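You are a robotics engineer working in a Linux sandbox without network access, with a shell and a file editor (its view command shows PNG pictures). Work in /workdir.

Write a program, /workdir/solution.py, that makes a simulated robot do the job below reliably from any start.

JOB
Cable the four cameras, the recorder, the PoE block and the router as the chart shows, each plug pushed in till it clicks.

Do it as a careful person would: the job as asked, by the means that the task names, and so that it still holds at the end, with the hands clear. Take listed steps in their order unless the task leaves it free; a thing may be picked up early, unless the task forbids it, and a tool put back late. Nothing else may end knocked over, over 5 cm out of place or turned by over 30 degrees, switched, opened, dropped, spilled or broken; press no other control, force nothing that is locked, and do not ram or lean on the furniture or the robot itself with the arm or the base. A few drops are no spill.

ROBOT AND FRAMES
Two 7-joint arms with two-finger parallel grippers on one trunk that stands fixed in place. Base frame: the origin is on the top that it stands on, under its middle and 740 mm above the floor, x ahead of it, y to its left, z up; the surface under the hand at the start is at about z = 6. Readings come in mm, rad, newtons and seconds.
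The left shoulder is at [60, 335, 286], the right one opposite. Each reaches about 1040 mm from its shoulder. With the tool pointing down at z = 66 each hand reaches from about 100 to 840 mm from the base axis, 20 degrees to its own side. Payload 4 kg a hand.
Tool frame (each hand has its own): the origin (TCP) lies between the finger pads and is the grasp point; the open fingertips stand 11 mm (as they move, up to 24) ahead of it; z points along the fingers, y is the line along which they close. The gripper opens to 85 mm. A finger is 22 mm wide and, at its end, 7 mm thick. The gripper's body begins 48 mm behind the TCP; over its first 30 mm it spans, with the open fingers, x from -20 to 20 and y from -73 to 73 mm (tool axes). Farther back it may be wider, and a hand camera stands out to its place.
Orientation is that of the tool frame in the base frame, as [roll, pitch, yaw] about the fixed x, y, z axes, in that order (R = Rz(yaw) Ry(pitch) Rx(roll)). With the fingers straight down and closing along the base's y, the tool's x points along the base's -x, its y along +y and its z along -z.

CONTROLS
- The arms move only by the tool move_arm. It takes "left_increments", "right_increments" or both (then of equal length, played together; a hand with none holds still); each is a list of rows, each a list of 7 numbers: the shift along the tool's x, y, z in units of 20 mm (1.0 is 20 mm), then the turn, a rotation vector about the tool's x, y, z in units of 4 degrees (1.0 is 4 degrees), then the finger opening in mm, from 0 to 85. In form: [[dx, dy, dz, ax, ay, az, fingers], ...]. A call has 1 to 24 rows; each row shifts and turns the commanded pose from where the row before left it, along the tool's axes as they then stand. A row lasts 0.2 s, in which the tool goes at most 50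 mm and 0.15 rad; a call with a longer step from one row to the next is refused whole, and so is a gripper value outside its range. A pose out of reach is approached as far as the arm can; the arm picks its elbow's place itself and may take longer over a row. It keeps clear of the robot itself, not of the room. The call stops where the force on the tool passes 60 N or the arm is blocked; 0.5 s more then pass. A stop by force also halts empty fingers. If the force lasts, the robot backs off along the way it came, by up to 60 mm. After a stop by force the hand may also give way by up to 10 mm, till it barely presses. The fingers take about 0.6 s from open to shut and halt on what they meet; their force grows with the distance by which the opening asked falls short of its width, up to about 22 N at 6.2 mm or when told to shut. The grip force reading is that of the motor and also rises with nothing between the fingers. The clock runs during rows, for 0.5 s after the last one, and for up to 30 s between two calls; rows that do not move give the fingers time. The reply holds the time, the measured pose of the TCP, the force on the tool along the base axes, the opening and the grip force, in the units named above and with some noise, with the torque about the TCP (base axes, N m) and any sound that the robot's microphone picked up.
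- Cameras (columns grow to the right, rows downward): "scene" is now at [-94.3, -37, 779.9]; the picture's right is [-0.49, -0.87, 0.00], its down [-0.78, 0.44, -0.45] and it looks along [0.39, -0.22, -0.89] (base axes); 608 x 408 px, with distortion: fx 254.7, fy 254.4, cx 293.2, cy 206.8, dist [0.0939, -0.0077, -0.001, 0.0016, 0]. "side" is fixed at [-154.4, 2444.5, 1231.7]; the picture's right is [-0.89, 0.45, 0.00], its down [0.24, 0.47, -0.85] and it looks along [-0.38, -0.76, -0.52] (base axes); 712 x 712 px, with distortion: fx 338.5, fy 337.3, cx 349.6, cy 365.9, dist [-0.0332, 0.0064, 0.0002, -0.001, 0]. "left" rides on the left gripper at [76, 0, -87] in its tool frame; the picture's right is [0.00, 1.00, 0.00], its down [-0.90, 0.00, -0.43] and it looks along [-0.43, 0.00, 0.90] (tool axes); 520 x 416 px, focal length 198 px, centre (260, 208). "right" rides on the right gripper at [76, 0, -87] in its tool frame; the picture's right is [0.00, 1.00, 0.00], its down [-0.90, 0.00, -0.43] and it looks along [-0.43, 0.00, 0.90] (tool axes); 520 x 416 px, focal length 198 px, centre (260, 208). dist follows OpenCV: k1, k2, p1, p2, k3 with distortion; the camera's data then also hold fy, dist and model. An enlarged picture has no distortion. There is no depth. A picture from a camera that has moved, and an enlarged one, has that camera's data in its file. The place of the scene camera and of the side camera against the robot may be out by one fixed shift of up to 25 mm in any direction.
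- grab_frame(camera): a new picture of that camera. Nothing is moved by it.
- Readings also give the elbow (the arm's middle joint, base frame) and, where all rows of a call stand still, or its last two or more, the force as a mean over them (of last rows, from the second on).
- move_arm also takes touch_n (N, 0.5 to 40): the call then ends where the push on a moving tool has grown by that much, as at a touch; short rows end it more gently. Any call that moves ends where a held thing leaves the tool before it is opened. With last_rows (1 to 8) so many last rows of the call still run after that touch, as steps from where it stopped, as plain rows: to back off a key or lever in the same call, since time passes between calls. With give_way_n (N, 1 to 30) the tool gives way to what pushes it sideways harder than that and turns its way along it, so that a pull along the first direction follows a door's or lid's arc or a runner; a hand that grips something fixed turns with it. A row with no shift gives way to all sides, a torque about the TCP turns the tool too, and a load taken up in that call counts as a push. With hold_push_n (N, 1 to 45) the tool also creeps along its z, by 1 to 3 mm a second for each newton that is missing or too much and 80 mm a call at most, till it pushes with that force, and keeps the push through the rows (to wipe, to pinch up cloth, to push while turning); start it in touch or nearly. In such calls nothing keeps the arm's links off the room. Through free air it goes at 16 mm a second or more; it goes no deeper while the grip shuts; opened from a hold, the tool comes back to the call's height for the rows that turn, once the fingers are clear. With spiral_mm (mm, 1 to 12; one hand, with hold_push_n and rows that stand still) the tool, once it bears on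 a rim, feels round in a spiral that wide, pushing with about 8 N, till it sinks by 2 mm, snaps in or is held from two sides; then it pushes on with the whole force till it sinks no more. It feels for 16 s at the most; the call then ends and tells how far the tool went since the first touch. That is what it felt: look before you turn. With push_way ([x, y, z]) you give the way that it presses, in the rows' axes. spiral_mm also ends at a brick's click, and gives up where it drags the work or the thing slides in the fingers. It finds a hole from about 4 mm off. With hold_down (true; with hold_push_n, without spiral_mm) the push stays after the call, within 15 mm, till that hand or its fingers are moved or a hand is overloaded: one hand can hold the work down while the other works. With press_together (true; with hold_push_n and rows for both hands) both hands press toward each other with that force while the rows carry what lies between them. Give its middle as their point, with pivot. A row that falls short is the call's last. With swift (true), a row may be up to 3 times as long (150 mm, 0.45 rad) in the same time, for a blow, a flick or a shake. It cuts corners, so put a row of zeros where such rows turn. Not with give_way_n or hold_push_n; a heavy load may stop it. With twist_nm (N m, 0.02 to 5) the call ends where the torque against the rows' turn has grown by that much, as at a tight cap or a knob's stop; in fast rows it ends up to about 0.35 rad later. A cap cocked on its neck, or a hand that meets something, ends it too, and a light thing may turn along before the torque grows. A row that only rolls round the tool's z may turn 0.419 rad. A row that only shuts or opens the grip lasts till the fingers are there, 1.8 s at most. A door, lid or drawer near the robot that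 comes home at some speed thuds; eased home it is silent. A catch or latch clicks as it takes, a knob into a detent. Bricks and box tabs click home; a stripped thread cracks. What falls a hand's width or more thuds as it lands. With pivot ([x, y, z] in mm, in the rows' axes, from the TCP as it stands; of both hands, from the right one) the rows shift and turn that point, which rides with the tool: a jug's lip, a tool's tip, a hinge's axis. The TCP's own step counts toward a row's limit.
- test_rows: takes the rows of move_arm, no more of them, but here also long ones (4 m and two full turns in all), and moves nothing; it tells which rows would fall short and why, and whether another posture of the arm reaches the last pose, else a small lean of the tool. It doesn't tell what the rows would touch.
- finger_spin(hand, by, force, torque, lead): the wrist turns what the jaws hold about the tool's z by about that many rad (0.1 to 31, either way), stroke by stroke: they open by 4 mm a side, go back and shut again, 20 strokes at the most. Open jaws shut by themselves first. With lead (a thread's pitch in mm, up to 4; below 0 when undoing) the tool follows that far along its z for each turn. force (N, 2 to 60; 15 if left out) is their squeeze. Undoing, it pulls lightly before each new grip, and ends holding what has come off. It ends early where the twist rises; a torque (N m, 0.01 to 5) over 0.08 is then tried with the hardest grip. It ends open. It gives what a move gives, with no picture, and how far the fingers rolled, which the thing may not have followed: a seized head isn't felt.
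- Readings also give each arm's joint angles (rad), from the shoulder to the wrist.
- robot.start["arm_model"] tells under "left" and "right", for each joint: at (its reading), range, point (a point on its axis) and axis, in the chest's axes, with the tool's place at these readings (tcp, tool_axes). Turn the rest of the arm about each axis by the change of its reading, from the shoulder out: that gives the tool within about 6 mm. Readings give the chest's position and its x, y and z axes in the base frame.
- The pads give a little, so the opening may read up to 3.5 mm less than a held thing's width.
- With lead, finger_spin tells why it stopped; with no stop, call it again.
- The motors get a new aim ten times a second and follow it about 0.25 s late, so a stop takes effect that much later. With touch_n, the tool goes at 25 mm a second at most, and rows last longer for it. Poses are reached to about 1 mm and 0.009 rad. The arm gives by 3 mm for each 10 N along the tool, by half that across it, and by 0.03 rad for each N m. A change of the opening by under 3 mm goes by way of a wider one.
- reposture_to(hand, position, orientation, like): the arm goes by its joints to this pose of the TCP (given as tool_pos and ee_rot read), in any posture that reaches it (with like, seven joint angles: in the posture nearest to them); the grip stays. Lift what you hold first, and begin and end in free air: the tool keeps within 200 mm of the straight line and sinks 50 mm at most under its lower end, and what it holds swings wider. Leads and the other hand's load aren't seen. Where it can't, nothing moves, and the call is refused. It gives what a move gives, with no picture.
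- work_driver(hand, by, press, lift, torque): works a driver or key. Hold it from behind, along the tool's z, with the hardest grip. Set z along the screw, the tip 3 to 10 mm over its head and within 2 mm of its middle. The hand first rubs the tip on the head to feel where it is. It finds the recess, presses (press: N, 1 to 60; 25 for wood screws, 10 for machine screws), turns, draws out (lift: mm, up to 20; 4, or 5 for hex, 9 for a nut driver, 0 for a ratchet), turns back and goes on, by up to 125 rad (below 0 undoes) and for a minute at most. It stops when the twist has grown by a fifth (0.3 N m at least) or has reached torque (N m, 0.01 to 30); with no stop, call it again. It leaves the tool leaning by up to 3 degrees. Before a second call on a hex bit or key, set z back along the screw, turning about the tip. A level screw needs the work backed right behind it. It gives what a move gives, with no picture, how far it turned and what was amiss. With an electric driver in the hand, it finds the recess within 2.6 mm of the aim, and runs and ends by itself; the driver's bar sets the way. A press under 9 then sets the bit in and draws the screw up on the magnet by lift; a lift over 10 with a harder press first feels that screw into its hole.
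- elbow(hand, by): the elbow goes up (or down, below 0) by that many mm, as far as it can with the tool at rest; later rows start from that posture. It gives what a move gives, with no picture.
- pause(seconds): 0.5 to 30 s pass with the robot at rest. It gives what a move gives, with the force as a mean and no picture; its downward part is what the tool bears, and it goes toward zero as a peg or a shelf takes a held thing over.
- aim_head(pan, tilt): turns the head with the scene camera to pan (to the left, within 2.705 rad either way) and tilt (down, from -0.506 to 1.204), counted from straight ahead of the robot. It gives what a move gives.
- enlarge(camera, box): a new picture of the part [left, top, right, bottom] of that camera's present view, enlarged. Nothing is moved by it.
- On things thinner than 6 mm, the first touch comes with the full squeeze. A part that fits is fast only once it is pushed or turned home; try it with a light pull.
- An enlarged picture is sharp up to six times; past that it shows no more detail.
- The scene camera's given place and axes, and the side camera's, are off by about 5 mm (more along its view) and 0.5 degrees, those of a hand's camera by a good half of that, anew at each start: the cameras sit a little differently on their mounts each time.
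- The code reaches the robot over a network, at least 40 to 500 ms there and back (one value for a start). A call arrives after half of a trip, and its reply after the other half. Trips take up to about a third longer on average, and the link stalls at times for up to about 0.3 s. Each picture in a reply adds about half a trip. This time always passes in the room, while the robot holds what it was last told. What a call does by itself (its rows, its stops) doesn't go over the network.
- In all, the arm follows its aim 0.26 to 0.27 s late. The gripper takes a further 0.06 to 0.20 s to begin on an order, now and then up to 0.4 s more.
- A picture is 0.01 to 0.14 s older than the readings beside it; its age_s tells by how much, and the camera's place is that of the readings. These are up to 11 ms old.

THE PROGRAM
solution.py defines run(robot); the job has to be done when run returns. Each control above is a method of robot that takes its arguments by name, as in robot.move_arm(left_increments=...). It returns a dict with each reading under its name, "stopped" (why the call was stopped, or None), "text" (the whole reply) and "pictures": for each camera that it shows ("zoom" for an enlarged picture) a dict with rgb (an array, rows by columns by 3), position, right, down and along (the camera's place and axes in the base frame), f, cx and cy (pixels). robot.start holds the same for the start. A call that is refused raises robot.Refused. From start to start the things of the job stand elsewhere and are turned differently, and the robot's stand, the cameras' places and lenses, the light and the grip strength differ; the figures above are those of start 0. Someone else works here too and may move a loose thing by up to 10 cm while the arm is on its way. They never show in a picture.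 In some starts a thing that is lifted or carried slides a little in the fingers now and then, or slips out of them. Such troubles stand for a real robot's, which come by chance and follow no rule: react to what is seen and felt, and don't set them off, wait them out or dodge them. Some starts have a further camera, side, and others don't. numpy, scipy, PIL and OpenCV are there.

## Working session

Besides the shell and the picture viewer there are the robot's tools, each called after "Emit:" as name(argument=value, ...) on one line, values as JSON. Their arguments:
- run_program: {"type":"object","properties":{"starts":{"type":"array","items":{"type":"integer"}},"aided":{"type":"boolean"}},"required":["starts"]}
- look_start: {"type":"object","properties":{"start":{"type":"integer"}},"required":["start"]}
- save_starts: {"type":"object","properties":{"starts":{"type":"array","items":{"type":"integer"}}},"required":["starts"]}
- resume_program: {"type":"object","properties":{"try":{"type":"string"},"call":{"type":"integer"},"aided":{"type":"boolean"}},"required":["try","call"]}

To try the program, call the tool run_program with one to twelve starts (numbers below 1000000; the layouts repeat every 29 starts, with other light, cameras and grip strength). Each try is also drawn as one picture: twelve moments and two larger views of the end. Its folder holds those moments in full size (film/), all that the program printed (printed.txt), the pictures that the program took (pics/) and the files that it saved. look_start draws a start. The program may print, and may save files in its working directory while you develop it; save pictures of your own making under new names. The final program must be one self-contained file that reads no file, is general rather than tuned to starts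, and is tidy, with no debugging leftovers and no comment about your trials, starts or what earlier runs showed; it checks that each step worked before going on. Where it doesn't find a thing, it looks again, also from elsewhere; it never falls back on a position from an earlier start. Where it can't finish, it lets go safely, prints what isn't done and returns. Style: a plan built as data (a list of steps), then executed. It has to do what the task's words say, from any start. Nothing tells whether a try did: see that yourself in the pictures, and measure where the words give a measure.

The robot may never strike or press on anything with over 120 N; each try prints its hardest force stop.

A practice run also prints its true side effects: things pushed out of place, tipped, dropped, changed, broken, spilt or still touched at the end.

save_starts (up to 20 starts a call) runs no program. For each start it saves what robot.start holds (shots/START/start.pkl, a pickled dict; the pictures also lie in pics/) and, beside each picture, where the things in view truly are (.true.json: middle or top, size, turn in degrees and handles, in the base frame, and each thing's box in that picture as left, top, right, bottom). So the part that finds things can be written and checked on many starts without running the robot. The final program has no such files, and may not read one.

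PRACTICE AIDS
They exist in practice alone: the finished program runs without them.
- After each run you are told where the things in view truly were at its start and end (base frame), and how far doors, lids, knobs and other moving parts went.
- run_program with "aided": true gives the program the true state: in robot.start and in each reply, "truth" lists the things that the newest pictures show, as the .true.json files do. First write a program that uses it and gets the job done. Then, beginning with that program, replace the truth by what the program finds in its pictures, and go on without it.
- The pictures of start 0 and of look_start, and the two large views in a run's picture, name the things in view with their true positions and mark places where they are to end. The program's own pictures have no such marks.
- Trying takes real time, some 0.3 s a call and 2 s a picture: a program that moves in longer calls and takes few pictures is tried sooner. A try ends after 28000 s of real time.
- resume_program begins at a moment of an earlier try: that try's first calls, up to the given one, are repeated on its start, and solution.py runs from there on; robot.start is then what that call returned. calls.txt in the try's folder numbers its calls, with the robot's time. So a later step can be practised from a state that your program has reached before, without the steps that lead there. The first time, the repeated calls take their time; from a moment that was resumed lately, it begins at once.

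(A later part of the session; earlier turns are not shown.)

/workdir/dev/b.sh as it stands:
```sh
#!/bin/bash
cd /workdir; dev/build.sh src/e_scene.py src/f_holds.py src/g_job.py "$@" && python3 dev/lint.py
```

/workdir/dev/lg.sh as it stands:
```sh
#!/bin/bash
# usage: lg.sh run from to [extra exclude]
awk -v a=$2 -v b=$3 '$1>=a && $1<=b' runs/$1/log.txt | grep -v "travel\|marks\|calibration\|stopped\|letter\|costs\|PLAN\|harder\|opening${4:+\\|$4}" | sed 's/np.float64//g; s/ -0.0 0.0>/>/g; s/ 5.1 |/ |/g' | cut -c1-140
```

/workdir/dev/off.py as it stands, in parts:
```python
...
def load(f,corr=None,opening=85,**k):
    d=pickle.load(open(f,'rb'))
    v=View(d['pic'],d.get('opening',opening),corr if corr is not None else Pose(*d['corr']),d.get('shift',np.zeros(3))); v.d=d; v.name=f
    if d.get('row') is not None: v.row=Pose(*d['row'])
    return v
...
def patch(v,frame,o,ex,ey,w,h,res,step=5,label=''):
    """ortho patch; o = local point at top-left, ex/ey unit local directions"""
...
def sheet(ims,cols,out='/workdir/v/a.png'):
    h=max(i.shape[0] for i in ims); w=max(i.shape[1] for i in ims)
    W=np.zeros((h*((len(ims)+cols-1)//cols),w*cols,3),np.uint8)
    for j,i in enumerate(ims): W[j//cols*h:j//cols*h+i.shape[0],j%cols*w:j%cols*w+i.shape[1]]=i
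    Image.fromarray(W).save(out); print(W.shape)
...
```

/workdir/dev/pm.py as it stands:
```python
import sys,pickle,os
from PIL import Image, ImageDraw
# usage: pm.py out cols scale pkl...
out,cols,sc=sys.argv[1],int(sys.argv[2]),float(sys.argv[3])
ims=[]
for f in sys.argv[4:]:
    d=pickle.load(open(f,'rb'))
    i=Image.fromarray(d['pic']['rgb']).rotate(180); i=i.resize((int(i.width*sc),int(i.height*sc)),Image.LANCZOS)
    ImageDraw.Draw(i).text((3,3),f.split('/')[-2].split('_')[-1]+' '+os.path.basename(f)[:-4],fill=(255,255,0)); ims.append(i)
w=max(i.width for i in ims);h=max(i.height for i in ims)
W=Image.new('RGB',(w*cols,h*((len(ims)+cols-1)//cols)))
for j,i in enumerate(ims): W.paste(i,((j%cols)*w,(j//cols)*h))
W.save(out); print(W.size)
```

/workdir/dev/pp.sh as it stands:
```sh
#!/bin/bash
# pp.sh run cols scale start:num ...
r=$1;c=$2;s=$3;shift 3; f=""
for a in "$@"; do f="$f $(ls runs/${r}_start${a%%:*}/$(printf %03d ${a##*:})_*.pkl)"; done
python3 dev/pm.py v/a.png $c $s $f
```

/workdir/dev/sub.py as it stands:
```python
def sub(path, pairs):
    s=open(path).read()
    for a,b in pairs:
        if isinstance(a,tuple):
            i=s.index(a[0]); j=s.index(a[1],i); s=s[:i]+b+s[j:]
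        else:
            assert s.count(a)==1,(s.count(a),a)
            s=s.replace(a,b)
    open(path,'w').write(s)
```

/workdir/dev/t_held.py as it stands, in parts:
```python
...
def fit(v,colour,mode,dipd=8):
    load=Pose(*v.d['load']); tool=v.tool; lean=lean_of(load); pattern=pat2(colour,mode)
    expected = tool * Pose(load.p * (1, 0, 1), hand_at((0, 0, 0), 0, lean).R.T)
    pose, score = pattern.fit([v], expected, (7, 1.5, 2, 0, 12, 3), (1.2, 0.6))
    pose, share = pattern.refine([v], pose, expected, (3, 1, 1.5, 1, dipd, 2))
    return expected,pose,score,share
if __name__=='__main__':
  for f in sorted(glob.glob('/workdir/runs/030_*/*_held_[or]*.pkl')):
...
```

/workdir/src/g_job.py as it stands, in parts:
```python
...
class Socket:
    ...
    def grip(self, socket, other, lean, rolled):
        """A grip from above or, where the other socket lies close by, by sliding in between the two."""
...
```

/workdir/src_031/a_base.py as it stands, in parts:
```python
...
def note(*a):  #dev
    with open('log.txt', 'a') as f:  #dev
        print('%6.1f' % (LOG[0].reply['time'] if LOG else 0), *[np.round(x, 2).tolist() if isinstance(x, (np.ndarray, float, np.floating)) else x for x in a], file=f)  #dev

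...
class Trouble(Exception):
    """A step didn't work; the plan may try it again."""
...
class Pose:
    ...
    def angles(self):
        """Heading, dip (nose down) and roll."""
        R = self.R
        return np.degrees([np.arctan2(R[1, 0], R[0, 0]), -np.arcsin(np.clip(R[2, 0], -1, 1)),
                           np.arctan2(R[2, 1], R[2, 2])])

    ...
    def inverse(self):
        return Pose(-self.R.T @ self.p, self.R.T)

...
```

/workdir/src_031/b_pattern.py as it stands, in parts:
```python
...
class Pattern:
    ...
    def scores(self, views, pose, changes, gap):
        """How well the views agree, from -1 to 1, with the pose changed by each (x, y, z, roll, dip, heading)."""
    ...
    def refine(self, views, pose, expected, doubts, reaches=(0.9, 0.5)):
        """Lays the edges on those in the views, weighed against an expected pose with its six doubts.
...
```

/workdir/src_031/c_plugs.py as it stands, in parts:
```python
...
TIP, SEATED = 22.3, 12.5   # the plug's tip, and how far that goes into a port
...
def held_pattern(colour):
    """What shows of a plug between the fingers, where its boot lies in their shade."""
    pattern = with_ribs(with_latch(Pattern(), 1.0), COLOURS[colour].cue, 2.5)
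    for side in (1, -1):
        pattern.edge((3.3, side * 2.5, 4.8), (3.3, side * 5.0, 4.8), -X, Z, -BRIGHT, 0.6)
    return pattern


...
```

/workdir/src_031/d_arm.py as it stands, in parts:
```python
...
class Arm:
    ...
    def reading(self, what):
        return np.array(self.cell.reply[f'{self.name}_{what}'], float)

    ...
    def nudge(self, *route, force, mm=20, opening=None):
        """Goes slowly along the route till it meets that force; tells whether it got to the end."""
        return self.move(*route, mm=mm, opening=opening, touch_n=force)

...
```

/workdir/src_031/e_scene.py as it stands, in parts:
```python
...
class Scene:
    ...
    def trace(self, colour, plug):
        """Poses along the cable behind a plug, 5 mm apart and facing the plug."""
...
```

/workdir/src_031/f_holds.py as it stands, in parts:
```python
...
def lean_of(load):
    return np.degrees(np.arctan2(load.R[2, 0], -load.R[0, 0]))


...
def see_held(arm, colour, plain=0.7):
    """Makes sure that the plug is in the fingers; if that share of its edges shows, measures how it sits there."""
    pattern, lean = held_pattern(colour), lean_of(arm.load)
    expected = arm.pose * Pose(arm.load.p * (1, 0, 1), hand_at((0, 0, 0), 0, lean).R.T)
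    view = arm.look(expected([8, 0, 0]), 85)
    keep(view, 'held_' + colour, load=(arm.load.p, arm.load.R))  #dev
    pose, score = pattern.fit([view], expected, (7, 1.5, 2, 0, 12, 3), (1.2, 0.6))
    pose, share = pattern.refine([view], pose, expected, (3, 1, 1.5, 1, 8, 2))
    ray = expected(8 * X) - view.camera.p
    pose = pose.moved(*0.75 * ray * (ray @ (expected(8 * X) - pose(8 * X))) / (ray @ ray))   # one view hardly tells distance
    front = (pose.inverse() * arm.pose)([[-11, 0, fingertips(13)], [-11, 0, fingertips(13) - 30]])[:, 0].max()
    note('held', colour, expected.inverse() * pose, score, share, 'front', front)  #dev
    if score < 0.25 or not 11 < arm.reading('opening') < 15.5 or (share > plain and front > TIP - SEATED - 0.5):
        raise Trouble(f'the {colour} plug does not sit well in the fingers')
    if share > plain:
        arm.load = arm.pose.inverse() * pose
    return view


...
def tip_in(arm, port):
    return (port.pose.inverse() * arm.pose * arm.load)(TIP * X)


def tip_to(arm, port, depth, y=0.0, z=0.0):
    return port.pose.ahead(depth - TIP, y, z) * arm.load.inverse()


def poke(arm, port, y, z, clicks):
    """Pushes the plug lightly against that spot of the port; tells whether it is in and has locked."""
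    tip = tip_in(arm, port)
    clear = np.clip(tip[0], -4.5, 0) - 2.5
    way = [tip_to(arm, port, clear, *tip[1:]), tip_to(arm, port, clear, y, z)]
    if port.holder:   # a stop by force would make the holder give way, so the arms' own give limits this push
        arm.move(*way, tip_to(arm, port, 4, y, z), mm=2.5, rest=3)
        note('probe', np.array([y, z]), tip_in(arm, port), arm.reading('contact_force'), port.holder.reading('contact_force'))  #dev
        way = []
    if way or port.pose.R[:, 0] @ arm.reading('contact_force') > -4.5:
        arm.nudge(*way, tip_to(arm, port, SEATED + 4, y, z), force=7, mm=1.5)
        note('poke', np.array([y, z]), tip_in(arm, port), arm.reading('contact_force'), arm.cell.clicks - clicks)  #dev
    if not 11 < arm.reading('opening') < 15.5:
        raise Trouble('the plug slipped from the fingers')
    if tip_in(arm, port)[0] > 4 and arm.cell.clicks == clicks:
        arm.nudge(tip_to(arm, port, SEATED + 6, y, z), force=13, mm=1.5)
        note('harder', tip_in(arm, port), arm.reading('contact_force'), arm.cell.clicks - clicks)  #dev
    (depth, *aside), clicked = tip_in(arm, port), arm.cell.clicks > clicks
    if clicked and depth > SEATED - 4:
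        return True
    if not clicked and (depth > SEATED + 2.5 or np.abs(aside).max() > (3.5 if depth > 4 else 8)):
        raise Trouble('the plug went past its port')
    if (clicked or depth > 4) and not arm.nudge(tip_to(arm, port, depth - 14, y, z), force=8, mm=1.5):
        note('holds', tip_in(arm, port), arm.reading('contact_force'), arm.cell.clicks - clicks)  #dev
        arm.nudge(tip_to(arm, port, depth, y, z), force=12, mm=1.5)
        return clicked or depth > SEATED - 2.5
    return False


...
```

View /workdir/v/a.png

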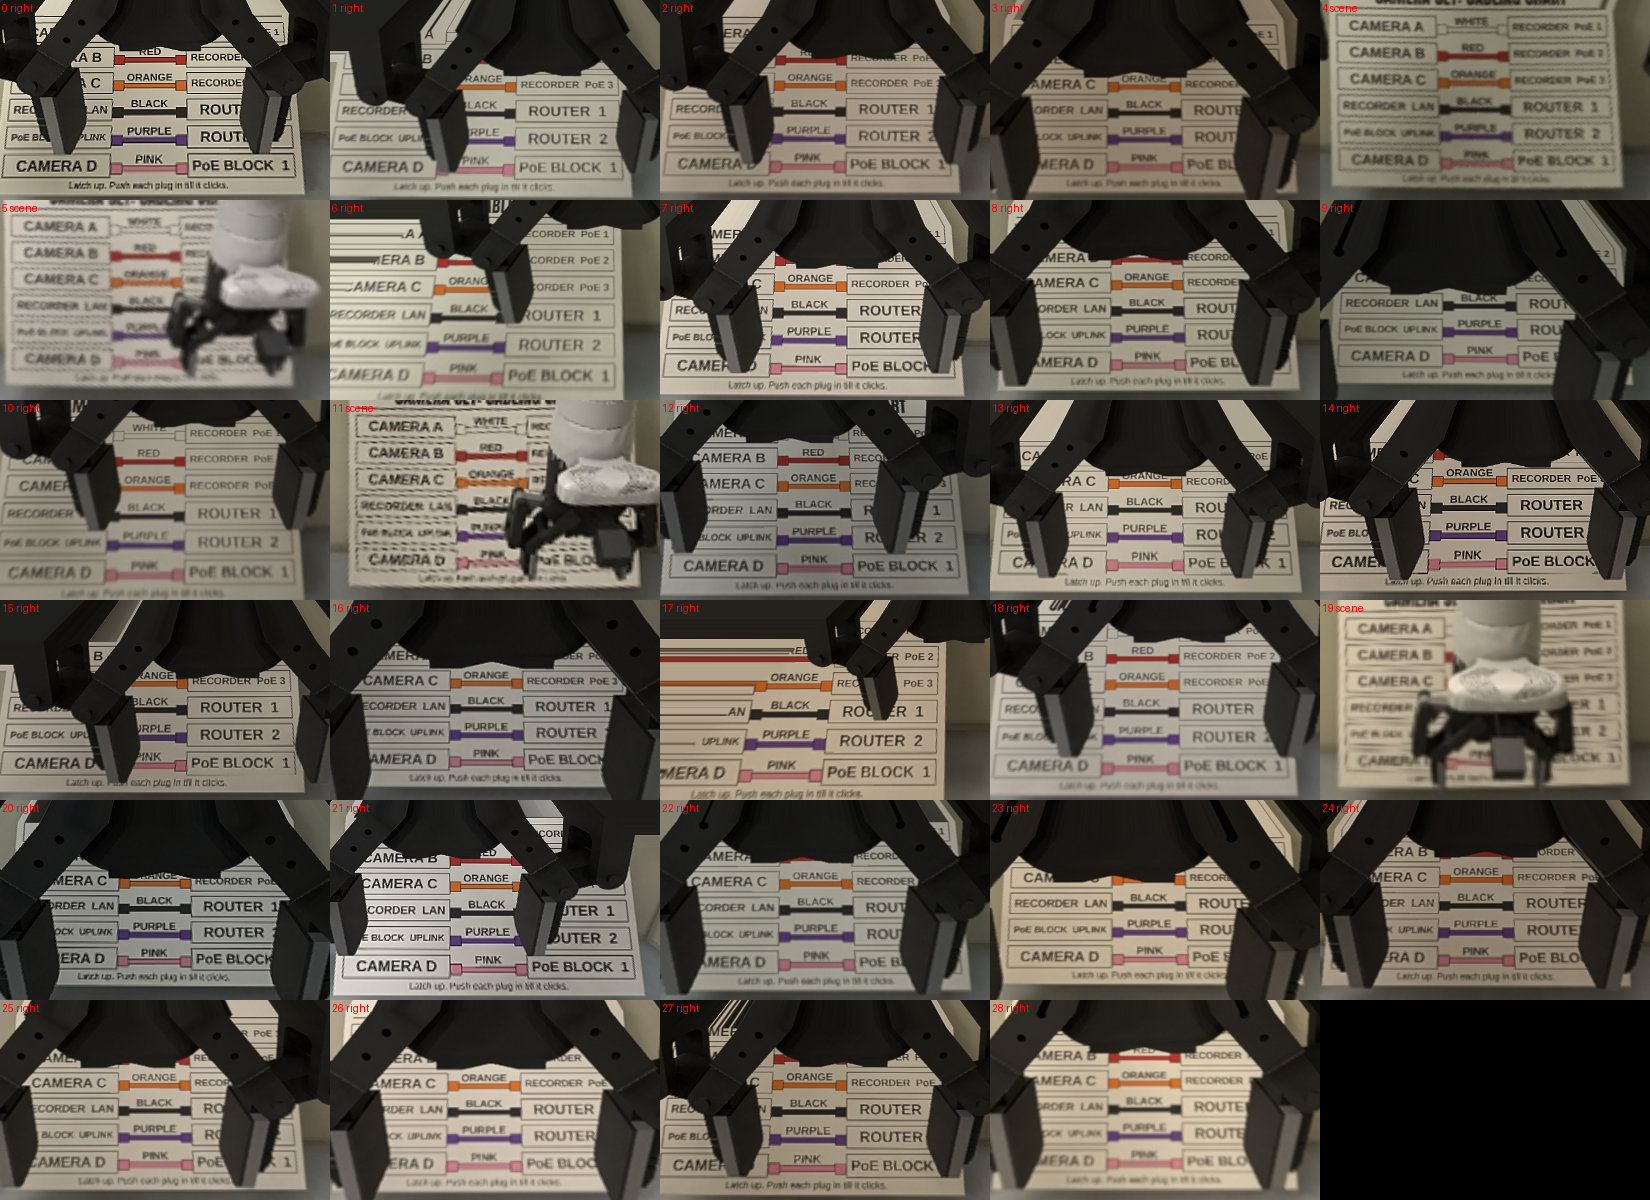

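```bash
cd /workdir; cat > dev/t_snap.py <<'E'
import pickle,glob,sys,re,numpy as np
def tr(r):
    f=open(f'{r}/trace.pkl','rb'); out=[]
    while True:
        try: out.append(pickle.load(f))
        except EOFError: return out
for r in sorted(glob.glob(f'runs/{sys.argv[1]}_start*')):
    T=tr(r); sn=[x[3]['time'] for x in T if 'snap' in str(x[3].get('heard'))]
    L=open(r+'/log.txt').read().split('\n'); se=[(float(l[:6]),l.split('SEATED')[1]) for l in L if 'SEATED' in l]
    miss=[(t,n) for (t0,_),(t,n) in zip([(0,0)]+se,se) if not any(t0<s<=t for s in sn)]
    print(r[5:],len(sn),'snaps',len(se),'seated','no snap:',miss,set(str(x[3].get('heard')) for x in T))
E
python3 dev/t_snap.py 031; python3 dev/t_snap.py 030; python3 - <<'E'
import sys; sys.argv=['','none']
exec(open('/workdir/dev/t_snap.py').read())
for r,a,b in (('031_start29',880,900),('031_start40',240,258),('031_start45',670,686)):
  for n,c,ar,rep in tr('runs/'+r):
    if a<rep['time']<b:
        h='right' if 'right_increments' in ar else 'left'
        print(n,h,len(ar.get(h+'_increments',[])),ar.get('touch_n'),round(rep['time'],1),rep[h+'_tool_pos'],rep[h+'_contact_force'],rep[h+'_opening'],rep.get('heard'),str(rep['stopped'])[:20])
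E
```

```text
031_start29 12 snaps 12 seated no snap: [] {'None', 'snap'}
031_start30 12 snaps 12 seated no snap: [] {'None', 'snap'}
031_start32 12 snaps 12 seated no snap: [] {'None', 'snap'}
031_start37 12 snaps 12 seated no snap: [] {'None', 'snap'}
031_start39 12 snaps 12 seated no snap: [] {'None', 'snap', 'thud'}
031_start40 12 snaps 12 seated no snap: [] {'None', 'snap'}
031_start41 12 snaps 12 seated no snap: [] {'None', 'snap'}
031_start44 12 snaps 12 seated no snap: [] {'None', 'snap'}
031_start45 12 snaps 12 seated no snap: [] {'None', 'snap'}
031_start47 12 snaps 12 seated no snap: [] {'None', 'snap'}
031_start49 12 snaps 12 seated no snap: [] {'None', 'snap'}
031_start64 12 snaps 12 seated no snap: [] {'None', 'snap'}
030_start13 12 snaps 12 seated no snap: [] {'None', 'snap', 'thud'}
030_start14 12 snaps 12 seated no snap: [] {'None', 'snap'}
030_start17 10 snaps 10 seated no snap: [] {'None', 'snap', 'thud'}
030_start19 11 snaps 11 seated no snap: [] {'None', 'snap'}
030_start2 12 snaps 12 seated no snap: [] {'None', 'snap'}
030_start21 12 snaps 12 seated no snap: [] {'None', 'snap'}
030_start23 10 snaps 10 seated no snap: [] {'None', 'snap'}
030_start27 12 snaps 12 seated no snap: [] {'None', 'snap'}
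030_start4 12 snaps 12 seated no snap: [] {'None', 'snap'}
030_start5 12 snaps 12 seated no snap: [] {'None', 'snap'}
030_start7 12 snaps 12 seated no snap: [] {'None', 'snap'}
030_start9 12 snaps 12 seated no snap: [] {'None', 'snap'}
298 right 17 7 883.5 [401.3, 20.9, 40.0] [-0.5, 0.1, -0.1] 13.0 None stopped in row 17 (r
299 right 4 13 885.5 [402.1, 21.0, 40.3] [-7.4, -0.1, 2.8] 13.0 None None
300 right 10 8 888.8 [399.7, 21.3, 40.0] [1.3, 0.6, 0.9] 13.0 None stopped in row 10 (r
301 right 2 12 890.1 [400.6, 21.0, 39.9] [-1.8, 2.0, 3.2] 13.0 None None
302 right 4 None 892.4 [401.3, 19.8, 38.7] [-0.4, -0.5, -0.5] 22.4 snap None
303 right 3 8 895.1 [402.1, 20.0, 84.7] [0.3, -0.4, 0.0] 22.4 None None
304 right 8 None 897.8 [330.2, 91.4, 288.0] [0.3, 0.4, 0.0] 85.4 None None
90 left 17 7 243.6 [402.5, 39.2, 39.6] [-1.2, -0.6, -0.1] 13.1 None stopped in row 17 (l
91 left 4 13 245.2 [402.9, 39.2, 39.7] [-8.0, 0.4, 1.4] 13.1 None None
92 left 10 8 248.1 [400.4, 39.0, 39.6] [-0.4, -0.1, 0.2] 13.1 None stopped in row 10 (l
93 left 2 12 249.3 [400.7, 39.0, 39.6] [-1.6, -0.4, 0.1] 13.1 None None
94 left 4 None 251.2 [401.9, 39.0, 39.5] [0.4, 0.0, 0.7] 22.2 snap None
95 left 3 8 254.1 [401.4, 39.5, 84.0] [-0.4, 0.1, -0.1] 22.2 None None
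96 left 8 None 256.6 [327.4, 106.4, 288.8] [-0.7, 0.5, 0.2] 85.5 None None
323 right 17 7 672.2 [402.0, -78.4, 38.1] [0.3, -0.9, 0.1] 13.1 None stopped in row 17 (r
324 right 5 13 673.8 [402.9, -78.5, 38.0] [-9.7, -1.6, 2.4] 13.1 None None
325 right 10 8 676.1 [402.1, -78.6, 37.9] [0.6, -0.2, 0.9] 13.1 None stopped in row 9 (ri
326 right 1 12 676.9 [402.2, -78.5, 38.0] [-0.2, -2.0, -4.0] 13.1 None None
327 right 4 None 678.5 [402.5, -77.9, 38.3] [0.2, 0.2, -0.3] 22.6 snap None
328 right 3 8 680.8 [402.1, -78.4, 83.4] [-0.1, 0.1, 0.3] 22.6 None None
329 right 8 None 683.1 [328.3, -7.1, 290.6] [0.3, 1.1, 0.5] 85.4 None None
```

```bash
cd /workdir; python3 - <<'E'
import glob,re
import numpy as np
out=[]
for f in sorted(glob.glob('runs/031_*/log.txt')+glob.glob('runs/030_*/log.txt')):
    L=open(f).read().split('\n')
    for i,l in enumerate(L):
        m=re.search(r' held (\w+) <(.*?)\|(.*?)> (\S+) (\S+) front (\S+)',l)
        if m and 'socket' not in l and 'opening' in L[i+1]:
            rest=L[i+1:]; j=next((k for k,x in enumerate(rest) if 'SEATED' in x or 'TROUBLE' in x or ' held ' in x),0)
            out.append((float(m[3].split()[1]),m[1],f[5:-8],L[i-1].split()[1],m[2],m[5],sum('poke' in x for x in rest[:j]),sum('harder' in x for x in rest[:j]),sum('holds' in x for x in rest[:j]),rest[j][7:36]))
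d=np.array([o[0] for o in out]); print(len(d),np.histogram(d,np.arange(-12,13,2)))
for o in sorted(out):
    if abs(o[0])>3.5: print(*o)
print('pokes',np.bincount([o[6] for o in out]))
E
```

```text
260 (array([  0,   2,  10,  14,  35, 139,  59,   0,   0,   0,   1,   0]), array([-12, -10,  -8,  -6,  -4,  -2,   0,   2,   4,   6,   8,  10,  12]))
-9.2 pink 031_start29 #52 1.3 0.1 -0.1  0.78 7 0 0 held pink <-1.0 0.1 0.7 | -0.
-8.3 pink 030_start21 #47 0.8 0.2 -0.4  0.91 2 0 0 SEATED pink PoE block 1
-7.9 pink 030_start13 #92 1.0 -0.1 0.0  0.84 5 1 1 SEATED pink camera D
-7.7 red 031_start29 #64 0.9 0.2 -0.3  0.91 3 1 1 SEATED red recorder PoE 2
-7.6 red 031_start45 #60 0.5 0.0 -0.5  0.94 7 0 0 held red <0.8 -0.1 0.1 | 0.0 
-7.4 orange 031_start40 #19 1.0 0.1 -0.1  0.89 5 1 1 SEATED orange recorder PoE 3
-7.2 red 031_start45 #61 0.8 -0.1 0.1  0.89 2 1 1 SEATED red recorder PoE 2
-7.0 pink 031_start64 #51 0.7 -0.1 -0.5  0.86 2 0 0 SEATED pink PoE block 1
-7.0 red 031_start47 #46 0.8 0.1 -0.2  0.92 2 1 1 SEATED red recorder PoE 2
-6.9 black 031_start47 #77 0.7 0.0 -0.3  0.94 7 0 0 SEATED black router 1
-6.8 red 031_start39 #51 0.6 0.1 -0.7  0.91 1 0 0 SEATED red recorder PoE 2
-6.1 white 030_start23 #108 0.6 -0.4 -0.1  0.86 5 1 1 SEATED white recorder PoE 1
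-6.0 red 030_start21 #58 0.9 0.4 -0.0  0.94 1 0 0 SEATED red recorder PoE 2
-5.8 purple 030_start13 #72 0.4 0.4 -0.2  0.85 2 0 0 SEATED purple PoE block uplin
-5.5 black 030_start14 #77 0.8 0.2 -0.3  0.88 3 0 0 SEATED black recorder LAN
-5.4 orange 031_start39 #20 0.6 0.1 -0.0  0.88 2 1 1 SEATED orange recorder PoE 3
-5.2 white 030_start27 #39 0.2 -0.2 -0.5  0.89 3 0 0 SEATED white camera A
-5.0 pink 031_start37 #89 0.8 -0.1 0.1  0.89 3 0 0 SEATED pink camera D
-4.6 orange 030_start5 #43 0.6 -0.3 0.1  0.95 1 0 0 SEATED orange recorder PoE 3
-4.3 black 031_start37 #54 0.1 -0.7 -0.6  0.92 4 0 0 SEATED black recorder LAN
-4.3 black 031_start40 #72 0.3 0.1 -0.2  0.95 1 0 0 SEATED black router 1
-4.3 orange 031_start30 #29 0.1 -0.5 -0.4  0.95 3 0 0 SEATED orange recorder PoE 3
-4.3 orange 031_start47 #20 0.1 0.2 -0.5  0.95 5 0 0 SEATED orange recorder PoE 3
-4.2 orange 031_start45 #21 0.1 0.5 -0.3  0.88 4 0 0 SEATED orange recorder PoE 3
-4.1 pink 031_start39 #113 0.9 0.0 -0.0  0.89 2 0 0 SEATED pink camera D
-4.1 white 031_start49 #46 0.3 0.0 -0.1  0.8 1 0 0 SEATED white camera A
-4.0 pink 030_start13 #97 0.8 0.2 0.0  0.89 1 0 0 SEATED pink PoE block 1
-4.0 pink 031_start47 #92 0.3 0.2 -0.1  0.91 2 0 0 SEATED pink camera D
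-3.9 orange 030_start14 #20 0.4 0.1 -0.3  0.89 3 0 0 SEATED orange recorder PoE 3
-3.8 pink 030_start7 #79 0.0 -0.1 -0.2  0.88 1 0 0 SEATED pink PoE block 1
-3.8 purple 030_start9 #66 0.3 0.2 0.0  0.95 1 0 0 SEATED purple PoE block uplin
-3.7 black 031_start29 #98 -0.1 0.0 -0.6  0.86 5 0 0 SEATED black recorder LAN
8.9 pink 031_start29 #53 -1.0 0.1 0.7  0.91 1 0 0 SEATED pink camera D
pokes [  0 129  33  27  17  16   8  30]
```

```bash
cd /workdir; cat > /tmp/h.py <<'E'
exec(open('/workdir/dev/t_held.py').read().split("if __name__")[0])
ims=[]
for r,n in (('031_start29',64),('031_start40',19),('031_start47',46),('031_start39',51)):
    fs=sorted(glob.glob(f'/workdir/runs/{r}/*held_*.pkl')); i=[k for k,f in enumerate(fs) if f.split('/')[-1].startswith('%03d'%n)][0]
    ld=Pose(*load(fs[i]).d['load'])
    for f in fs[i-1:i+1]:
        v=load(f); fr=v.tool*ld
        ims.append(patch(v,fr,(28,14,5),(0,-1,0),(-1,0,0),28,66,0.14,label=f[-30:-4].replace('held_','')))
sheet(ims,8)
E
python3 /tmp/h.py
```

```text
(471, 1592, 3)
```

View /workdir/v/a.png

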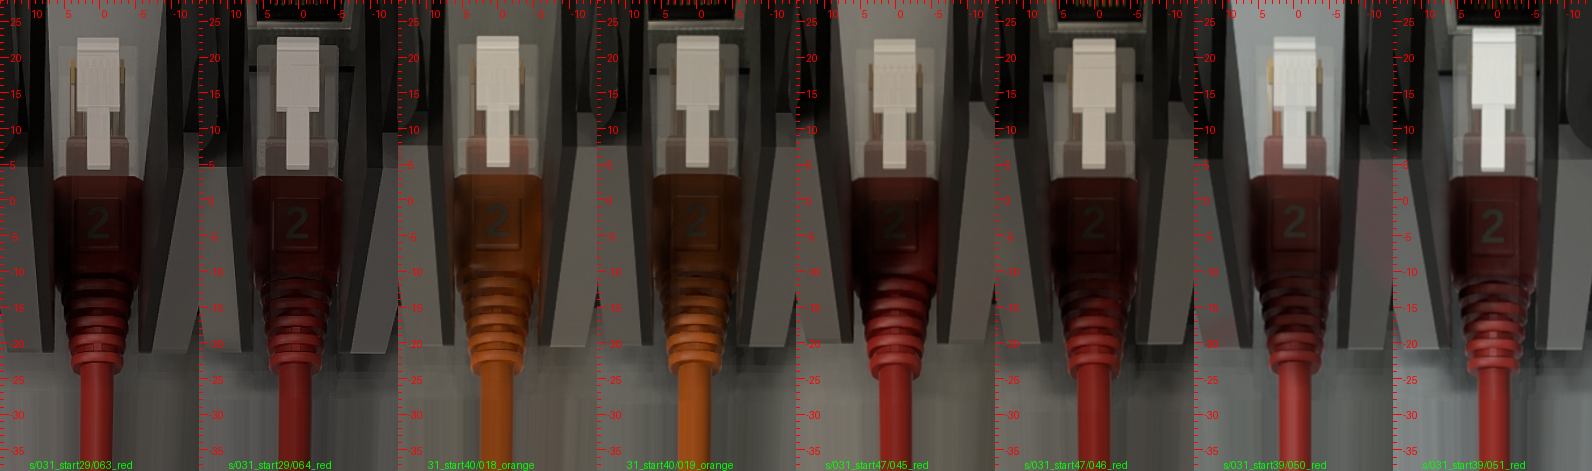

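```bash
cd /workdir; cat > /tmp/h2.py <<'E'
exec(open('/workdir/dev/t_held.py').read().split("if __name__")[0])
from multiprocessing import Pool
def one(f):
    v=load(f); colour=f.split('held_')[1][:-4]; ld=Pose(*v.d['load'])
    if v.tool.p[2]>45: return None
    e,p,sc,sh=fit(v,colour,0); pat=held_pattern(colour)
    # the view's tool is the given camera; the load was measured against the arm's pose reading
    p2,s2=pat.fit([v],v.tool*ld,(1.2,1,1,0,2,1),(0.6,),96)
    q,sh2=pat.refine([v],p2,e,(3,1,1.5,1,3,2))
    sc2=pat.scores([v],q,np.zeros((1,6)),0.6)[0]; sc1=pat.scores([v],p,np.zeros((1,6)),0.6)[0]
    d=e.inverse()*p; d2=e.inverse()*q
    return (d.angles[1],d2.angles[1],sh,sh2,sc1,sc2,lean_of(ld),d.p[0],d2.p[0],f[14:-4])
fs=sorted(glob.glob('/workdir/runs/031_*/*_held_*.pkl')+glob.glob('/workdir/runs/030_*/*_held_*.pkl'))
R=[r for r in Pool(2).map(one,fs) if r]; pickle.dump(R,open('/tmp/R.pkl','wb'))
for r in sorted(R):
    if abs(r[0]-r[1])>2.5 or abs(r[1])>3: print('dip %5.1f %5.1f share %.2f %.2f score %.2f %.2f lean %3.0f x %4.1f %4.1f %s'%r)
E
python3 /tmp/h2.py
```

```text
dip -13.2 -11.9 share 0.86 0.88 score 0.70 0.69 lean  -9 x  1.8  0.9 030_start21/084_held_black
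dip  -9.2  -0.5 share 0.78 0.90 score 0.63 0.69 lean  -9 x  0.7  0.4 031_start29/052_held_pink
dip  -8.3  -2.5 share 0.91 0.94 score 0.70 0.71 lean  -6 x  0.5  0.1 030_start21/047_held_pink
dip  -7.8  -0.5 share 0.84 0.94 score 0.65 0.68 lean  -8 x  0.8  0.6 030_start13/092_held_pink
dip  -7.7  -0.7 share 0.91 0.95 score 0.72 0.76 lean  -9 x  0.6  0.3 031_start29/064_held_red
dip  -7.6  -7.2 share 0.94 0.94 score 0.76 0.76 lean  -2 x  0.0 -0.3 031_start45/060_held_red
dip  -7.3  -0.5 share 0.89 0.95 score 0.72 0.75 lean  -9 x  0.8  0.5 031_start40/019_held_orange
dip  -7.0   0.2 share 0.89 0.91 score 0.71 0.73 lean  -9 x -0.1 -0.4 031_start45/061_held_red
dip  -7.0  -0.3 share 0.93 0.95 score 0.71 0.74 lean  -5 x  0.3  0.0 031_start47/046_held_red
dip  -6.9  -1.6 share 0.86 0.93 score 0.71 0.70 lean  -8 x  1.0  0.6 031_start64/051_held_pink
dip  -6.8  -6.6 share 0.94 0.94 score 0.71 0.71 lean   1 x  0.4  0.2 031_start47/077_held_black
dip  -6.8  -6.3 share 0.91 0.91 score 0.74 0.74 lean  -9 x  1.0  0.6 031_start39/051_held_red
dip  -6.4  -1.3 share 0.74 0.61 score 0.67 0.49 lean  35 x -1.0 -3.7 030_start27/028_held_orange
dip  -6.0   0.4 share 0.86 0.91 score 0.68 0.71 lean   0 x -0.1 -0.6 030_start23/108_held_white
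dip  -5.9  -5.8 share 0.94 0.95 score 0.75 0.75 lean   1 x  0.6  0.4 030_start21/058_held_red
dip  -5.9  -1.9 share 0.81 0.60 score 0.69 0.55 lean  36 x -1.7 -3.6 030_start19/054_held_red
dip  -5.5  -0.3 share 0.88 0.95 score 0.74 0.74 lean -10 x  0.3  0.2 031_start39/020_held_orange
dip  -5.4  -0.6 share 0.88 0.95 score 0.74 0.74 lean  -9 x  1.1  0.9 030_start14/077_held_black
dip  -5.3  -4.2 share 0.85 0.71 score 0.70 0.68 lean  27 x -0.9 -1.6 031_start47/028_held_orange
dip  -5.2  -5.1 share 0.89 0.90 score 0.70 0.70 lean   1 x  0.3  0.1 030_start27/039_held_white
dip  -5.1  -5.0 share 0.89 0.89 score 0.65 0.65 lean   4 x  0.4  0.2 031_start37/089_held_pink
dip  -5.0  -2.2 share 0.84 0.59 score 0.68 0.58 lean  31 x  0.4 -0.9 030_start13/061_held_red
dip  -4.6  -4.5 share 0.95 0.95 score 0.74 0.74 lean   1 x  0.4  0.2 030_start5/043_held_orange
dip  -4.4  -3.2 share 0.88 0.69 score 0.68 0.64 lean  31 x -2.3 -2.5 030_start4/029_held_orange
dip  -4.4  -4.3 share 0.95 0.95 score 0.75 0.75 lean   1 x  0.0 -0.1 031_start30/029_held_orange
dip  -4.4  -4.3 share 0.95 0.95 score 0.72 0.72 lean   1 x -0.2 -0.3 031_start40/072_held_black
dip  -4.3  -4.2 share 0.94 0.95 score 0.75 0.75 lean   1 x  0.4  0.3 031_start47/020_held_orange
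dip  -4.3  -4.2 share 0.93 0.90 score 0.74 0.73 lean   5 x  0.2  0.1 031_start37/054_held_black
dip  -4.2  -4.0 share 0.88 0.89 score 0.69 0.69 lean  -8 x  0.9  0.8 031_start39/113_held_pink
dip  -4.1  -0.3 share 0.89 0.94 score 0.72 0.71 lean  -9 x  0.6  0.3 030_start13/097_held_pink
dip  -4.0  -3.9 share 0.91 0.91 score 0.67 0.67 lean   1 x  0.0 -0.2 031_start47/092_held_pink
dip  -3.9   0.2 share 0.80 0.86 score 0.67 0.67 lean  -0 x -0.3 -1.1 031_start49/046_held_white
dip  -3.9  -3.8 share 0.88 0.88 score 0.72 0.72 lean   0 x -0.2 -0.4 031_start45/021_held_orange
dip  -3.8  -0.2 share 0.89 0.95 score 0.72 0.71 lean   1 x  0.4  0.1 030_start14/020_held_orange
dip  -3.7   0.1 share 0.88 0.95 score 0.70 0.68 lean   1 x -0.4 -0.9 030_start7/079_held_pink
dip  -3.7   0.0 share 0.86 0.95 score 0.73 0.72 lean   0 x  0.1 -0.5 031_start29/098_held_black
dip  -3.6  -3.5 share 0.95 0.94 score 0.73 0.73 lean   1 x -0.1 -0.2 030_start9/066_held_purple
dip  -3.6  -3.5 share 0.94 0.94 score 0.71 0.71 lean   1 x -0.1 -0.2 030_start27/070_held_black
dip  -3.3  -3.2 share 0.94 0.95 score 0.73 0.73 lean  -9 x  0.4  0.3 031_start41/072_held_purple
dip  -3.3   0.0 share 0.90 0.97 score 0.74 0.73 lean   1 x  0.5  0.2 030_start2/086_held_black
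dip  -3.2  -3.1 share 0.91 0.93 score 0.73 0.73 lean  -9 x  0.2  0.1 030_start9/077_held_black
dip  -3.2  -3.1 share 0.95 0.95 score 0.73 0.73 lean  -0 x  0.4  0.3 030_start21/090_held_black
dip  -3.2  -3.1 share 0.88 0.88 score 0.71 0.71 lean   3 x  0.6  0.5 031_start40/035_held_white
dip  -3.1   0.6 share 0.88 0.95 score 0.70 0.69 lean  -2 x -0.6 -1.1 030_start9/088_held_pink
dip  -3.0  -0.0 share 0.71 0.78 score 0.57 0.59 lean  -1 x  1.0  0.3 030_start2/045_held_white
dip  -2.8  -0.1 share 0.82 0.86 score 0.68 0.66 lean  -0 x  0.7  0.4 030_start21/036_held_white
dip  -2.6   0.3 share 0.81 0.89 score 0.68 0.67 lean  -2 x  0.0 -0.5 030_start4/038_held_white
dip   3.8   3.7 share 0.64 0.69 score 0.67 0.67 lean  27 x -3.2 -3.1 031_start32/065_held_red
dip   4.0   3.9 share 0.94 0.94 score 0.70 0.70 lean  -3 x -0.6 -0.5 030_start19/067_held_purple
dip   5.9   4.0 share 0.62 0.69 score 0.37 0.58 lean  34 x -1.0 -2.1 030_start2/032_held_orange
dip   6.9   0.8 share 0.70 0.59 score 0.64 0.53 lean  29 x -3.3 -0.9 030_start2/062_held_red
dip   9.0   8.6 share 0.91 0.76 score 0.69 0.69 lean -18 x -1.0 -1.2 031_start29/053_held_pink
```

```bash
cd /workdir; cat > /tmp/e4.py <<'E'
exec(open('dev/sub.py').read())
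sub('src/f_holds.py',[
('''    pose, score = pattern.fit([view], expected, (7, 1.5, 2, 0, 12, 3), (1.2, 0.6))
    pose, share = pattern.refine([view], pose, expected, (3, 1, 1.5, 1, 8, 2))
''','''    unmoved, _ = pattern.fit([view], arm.pose * arm.load, (1.2, 1, 1, 0, 2, 1), (0.6,), 96)
    slid, score = pattern.fit([view], expected, (7, 1.5, 2, 0, 12, 3), (1.2, 0.6))
    pose, share = max((pattern.refine([view], guess, expected, (3, 1, 1.5, 1, dip, 2)) for guess, dip in ((unmoved, 3), (slid, 8))),
                      key=lambda fit: fit[1])
'''),
('''    if not 11 < arm.reading('opening') < 15.5:
        raise Trouble('the plug slipped from the fingers')
    if tip_in(arm, port)[0] > 4 and arm.cell.clicks == clicks:
        arm.nudge(tip_to(arm, port, SEATED + 6, y, z), force=13, mm=1.5)
        note('harder', tip_in(arm, port), arm.reading('contact_force'), arm.cell.clicks - clicks)  #dev
    (depth, *aside), clicked = tip_in(arm, port), arm.cell.clicks > clicks
    if clicked and depth > SEATED - 4:
        return True
    if not clicked and (depth > SEATED + 2.5 or np.abs(aside).max() > (3.5 if depth > 4 else 8)):
        raise Trouble('the plug went past its port')
    if (clicked or depth > 4) and not arm.nudge(tip_to(arm, port, depth - 14, y, z), force=8, mm=1.5):
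        note('holds', tip_in(arm, port), arm.reading('contact_force'), arm.cell.clicks - clicks)  #dev
        arm.nudge(tip_to(arm, port, depth, y, z), force=12, mm=1.5)
        return clicked or depth > SEATED - 2.5
    return False
''','''    return locks(arm, port, y, z, clicks)


def locks(arm, port, y, z, clicks):
    """Pushes home a plug that has found the hole; tells whether it has clicked or, failing that, twice withstands a pull."""
    for _ in range(2):
        if not 11 < arm.reading('opening') < 15.5:
            raise Trouble('the plug slipped from the fingers')
        if tip_in(arm, port)[0] > 4 and arm.cell.clicks == clicks:
            arm.nudge(tip_to(arm, port, SEATED + 6, y, z), force=13, mm=1.5)
            note('harder', tip_in(arm, port), arm.reading('contact_force'), arm.cell.clicks - clicks)  #dev
        (depth, *aside), clicked = tip_in(arm, port), arm.cell.clicks > clicks
        if clicked and depth > SEATED - 4:
            return True
        if not clicked and (depth > SEATED + 2.5 or np.abs(aside).max() > (3.5 if depth > 4 else 8)):
            raise Trouble('the plug went past its port')
        if not (clicked or depth > 4) or arm.nudge(tip_to(arm, port, depth - 14, y, z), force=8, mm=1.5):
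            return False
        note('holds', tip_in(arm, port), arm.reading('contact_force'), arm.cell.clicks - clicks)  #dev
        arm.nudge(tip_to(arm, port, depth - 0.5, y, z), force=12, mm=1.5)
        if arm.cell.clicks == clicks:   # a plug that jams askew rights itself in loosened fingers
            arm.grip(19)
            arm.grip(0)
    return clicked or depth > SEATED - 2.5
'''),
])
E
python3 /tmp/e4.py; dev/b.sh; dev/lg.sh 031_start29 225 500 "held\|steered\|poke\|entry" | cut -c1-150
```

```text
undefined set()
unused defs set()
unknown self/arm attrs set()
unused globals set()
 227.0 SEATED white camera A
 227.0 ADVANCE white ['recorder PoE 1'] call 77
 229.7 #20 survey
 229.7 plugs white [(0.7, <-104.3 60.0 5.3 | -41.1>)]
 229.7 pick 6 recorder PoE 1 <-104.3 60.0 5.3 | -41.1> boot ('left', 0)
 238.7 #21 above_white
 242.5 #22 behind_white
 242.5 inspect white <-104.8 61.1 | -41.0 1.0 0.1> 0.74 0.75 0.73
 247.9 touched [0.38, -0.4, 11.12]
 250.9 TROUBLE something lay in the fingers' way
 257.8 ADVANCE white ['recorder PoE 1'] call 91
 260.4 #23 survey
 260.4 plugs white [(0.7, <-105.6 58.6 5.3 | -44.2>)]
 260.4 pick 10 recorder PoE 1 <-105.6 58.6 5.3 | -44.2> boot ('left', 0)
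 276.4 #24 above_white
 276.4 TROUBLE the white plug is no longer where it was seen
 280.2 ADVANCE orange ['camera C', 'recorder PoE 3'] call 102
 283.1 #25 survey
 283.1 plugs orange [(0.7, <-105.0 87.4 5.3 | 27.8>), (0.7, <-166.8 179.2 5.3 | 35.9>)]
 283.1 pick 7.38 camera C <-166.8 179.2 5.3 | 35.9> boot None
 307.4 #26 above_orange
 310.9 #27 behind_orange
 310.9 inspect orange <-167.7 179.5 4.1 | 36.2 -0.2 0.5> 0.75 0.68 0.72
 310.9 RELAY right 13 15.0 to <-68.0 4.5 5.3 | 0.0> camera C
 323.1 take right 13.2 [2.11, 1.15, -0.61] [0.8, -0.5, 0.2] 2.4
 374.7 ADVANCE orange ['camera C', 'recorder PoE 3'] call 128
 377.2 #28 survey
 377.2 plugs orange [(0.74, <-81.9 -117.5 5.3 | -15.3>), (0.73, <-67.3 4.5 5.3 | 0.2>)]
 377.2 pick 3.4 recorder PoE 3 <-81.9 -117.5 5.3 | -15.3> boot ('right', 0)
 383.1 #29 above_orange
 386.6 #30 behind_orange
 386.6 inspect orange <-81.6 -118.0 3.3 | -15.2 0.4 -0.1> 0.77 0.66 0.72
 394.8 take right 13.0 [-0.16, 0.07, 0.52] [0.3, -0.2, -0.5] 2.2
 441.4 SEATED orange recorder PoE 3
 441.4 ADVANCE orange ['camera C'] call 146
 444.1 #33 survey
 444.1 plugs orange [(0.74, <-61.3 53.0 5.3 | 22.0>)]
 444.1 pick 0.01 camera C <-61.3 53.0 5.3 | 22.0> boot ('right', 27)
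 449.6 #34 above_orange
 453.3 #35 behind_orange
 453.3 inspect orange <-61.9 52.9 4.3 | 21.4 0.5 -1.8> 0.75 0.62 0.69
 461.7 take right 13.2 [0.85, 0.24, 0.46] [0.5, -0.4, -0.3] 2.4
 473.1 ADVANCE orange ['camera C'] call 159
 475.5 #37 survey
 475.5 plugs orange [(0.73, <-23.2 20.4 5.3 | 0.3>)]
 475.5 pick 0.0 camera C <-23.2 20.4 5.3 | 0.3> boot ('right', 27)
 481.5 #38 above_orange
 485.1 #39 behind_orange
 485.1 inspect orange <-23.2 20.0 4.5 | -0.2 0.3 -3.2> 0.77 0.69 0.73
 493.5 take right 13.3 [-0.18, -1.61, -0.84] [-0.1, 0.2, 1.6] 2.4
```

```bash
cd /workdir; dev/lg.sh 031_start39 1190 1620 "held\|steered\|poke\|#.*behind\|ADVANCE" | cut -c1-130
```

```text
1197.4 #85 survey
1197.4 plugs pink [(0.59, <-49.7 -282.6 4.6 | -19.6>)]
1197.4 pick 6.0 PoE block 1 <-49.7 -282.6 4.6 | -19.6> boot ('right', 0)
1203.2    reposture right [-1.98, -0.61, -1.76, 2.12, 2.42, -1.02, 0.26] None 42.35
1219.2 #86 above_pink
1222.1 inspect pink <-48.7 -282.6 4.1 | -19.4 0.2 -0.0> 0.69 0.52 0.68
1222.1 entry 8.220000267028809 19 0
1226.9 touched [0.13, 0.03, 13.82]
1229.5 TROUBLE something lay in the fingers' way
1244.4 #88 survey
1244.4 plugs pink [(0.46, <-50.4 -284.4 4.6 | -18.6>)]
1255.5 #89 survey
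1255.5 plugs pink [(0.59, <-50.5 -283.1 4.6 | -20.6>)]
1255.5 pick 10.0 PoE block 1 <-50.5 -283.1 4.6 | -20.6> boot ('right', 0)
1263.9 #90 above_pink
1266.8 inspect pink <-49.1 -283.1 3.7 | -20.5 0.3 0.1> 0.69 0.5 0.67
1266.8 entry 7.019999980926514 19 0
1271.6 touched [0.03, 0.17, 13.62]
1274.2 TROUBLE something lay in the fingers' way
1291.3 #92 survey
1291.3 plugs pink [(0.46, <-50.5 -284.2 4.6 | -20.0>)]
1303.7 #93 survey
1303.7 plugs pink [(0.59, <-50.7 -283.2 4.6 | -20.7>)]
1303.7 pick 11 PoE block 1 <-50.7 -283.2 4.6 | -20.7> cable None
1311.5 #94 above_pink
1311.5 RELAY right 5 -12.0 to <-80.1 -198.1 4.6 | 0.0> PoE block 1
1316.4 entry 0 16 0
1320.5 touched [1.04, 0.26, 8.69]
1323.3 TROUBLE something lay in the fingers' way
1340.7 #95 survey
1340.7 plugs pink [(0.46, <-50.8 -284.5 4.6 | -20.5>)]
1352.5 #96 survey
1352.5 plugs pink [(0.58, <-51.1 -283.6 4.6 | -21.3>)]
1352.5 pick 14.0 PoE block 1 <-51.1 -283.6 4.6 | -21.3> boot ('right', 0)
1359.9 #97 above_pink
1362.8 inspect pink <-50.4 -283.3 4.7 | -21.2 1.0 -0.1> 0.69 0.56 0.68
1362.8 entry 7.360000133514404 19 0
1367.6 touched [0.57, 0.42, 13.12]
1370.2 entry 14.9399995803833 11 1
1374.5 touched [0.39, 0.23, 10.12]
1377.3 TROUBLE something lay in the fingers' way
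1397.3 #99 survey
1397.3 plugs pink [(0.46, <-51.7 -285.3 4.6 | -21.0>)]
1408.7 #100 survey
1408.7 plugs pink [(0.59, <-51.8 -284.0 4.6 | -22.4>)]
1408.7 pick 15 PoE block 1 <-51.8 -284.0 4.6 | -22.4> cable None
1416.6 #101 above_pink
1416.6 RELAY right 5 -12.0 to <-80.1 -199.2 4.6 | 0.0> PoE block 1
1422.5 entry 0 16 0
1427.0 touched [1.73, 0.43, 4.89]
1430.0 TROUBLE something lay in the fingers' way
1449.6 #102 survey
1449.6 plugs pink [(0.45, <-52.4 -286.0 4.6 | -21.2>)]
1460.3 #103 survey
1460.3 plugs pink [(0.58, <-52.7 -284.8 4.6 | -22.7>)]
1460.3 pick 15 PoE block 1 <-52.7 -284.8 4.6 | -22.7> tow None
1460.3 TOW right -28 <-101.5 -373.1 4.6 | -18.6> [-62.38, -47.67, 0.0]
1467.5 entry 0 24 0
1471.5 touched [1.42, -0.28, 9.14]
1474.3 TROUBLE something lay in the fingers' way
1489.5 #104 survey
1501.9 #105 survey
1516.4 #106 survey
1535.6 #107 survey
1535.6 plugs pink [(0.52, <-99.6 -380.6 4.6 | -29.3>), (0.46, <-52.6 -285.8 4.6 | -21.9>)]
1535.6 pick 11 camera D <-99.6 -380.6 4.6 | -29.3> cable None
1543.8 #108 above_pink
1543.8 RELAY right 5 -38.0 to <-68.0 -441.0 4.6 | -0.0> camera D
1555.1    reposture right [-0.98, 0.21, -0.93, 2.05, -0.14, 1.56, 2.68] (470, (-200.0), 420) 82.2
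1576.3 entry 0 16 0
1582.8 take right 4.3 [0.3, -0.05, -0.14] [0.2, -0.1, -0.4] 2.0
```

```bash
cd /workdir; awk '$1>=1120 && $1<=1200' runs/031_start39/log.txt | grep "survey\|plugs\|pick\|SEAT" | cut -c1-140;  dev/pp.sh 031 3 0.8 39:85 39:86 39:107 29:20 29:21 29:24
```

```text
1165.4 SEATED black router 1
1182.6 #84 survey
1182.6 plugs pink [(0.47, <-49.2 -283.4 4.6 | -18.2 -0.0 0.0>)]
1197.4 #85 survey
1197.4 plugs pink [(0.59, <-49.7 -282.6 4.6 | -19.6 -0.0 0.0>)]
1197.4 pick 6.0 PoE block 1 <-49.7 -282.6 4.6 | -19.6 -0.0 0.0> boot ('right', 0)
(1248, 664)
```

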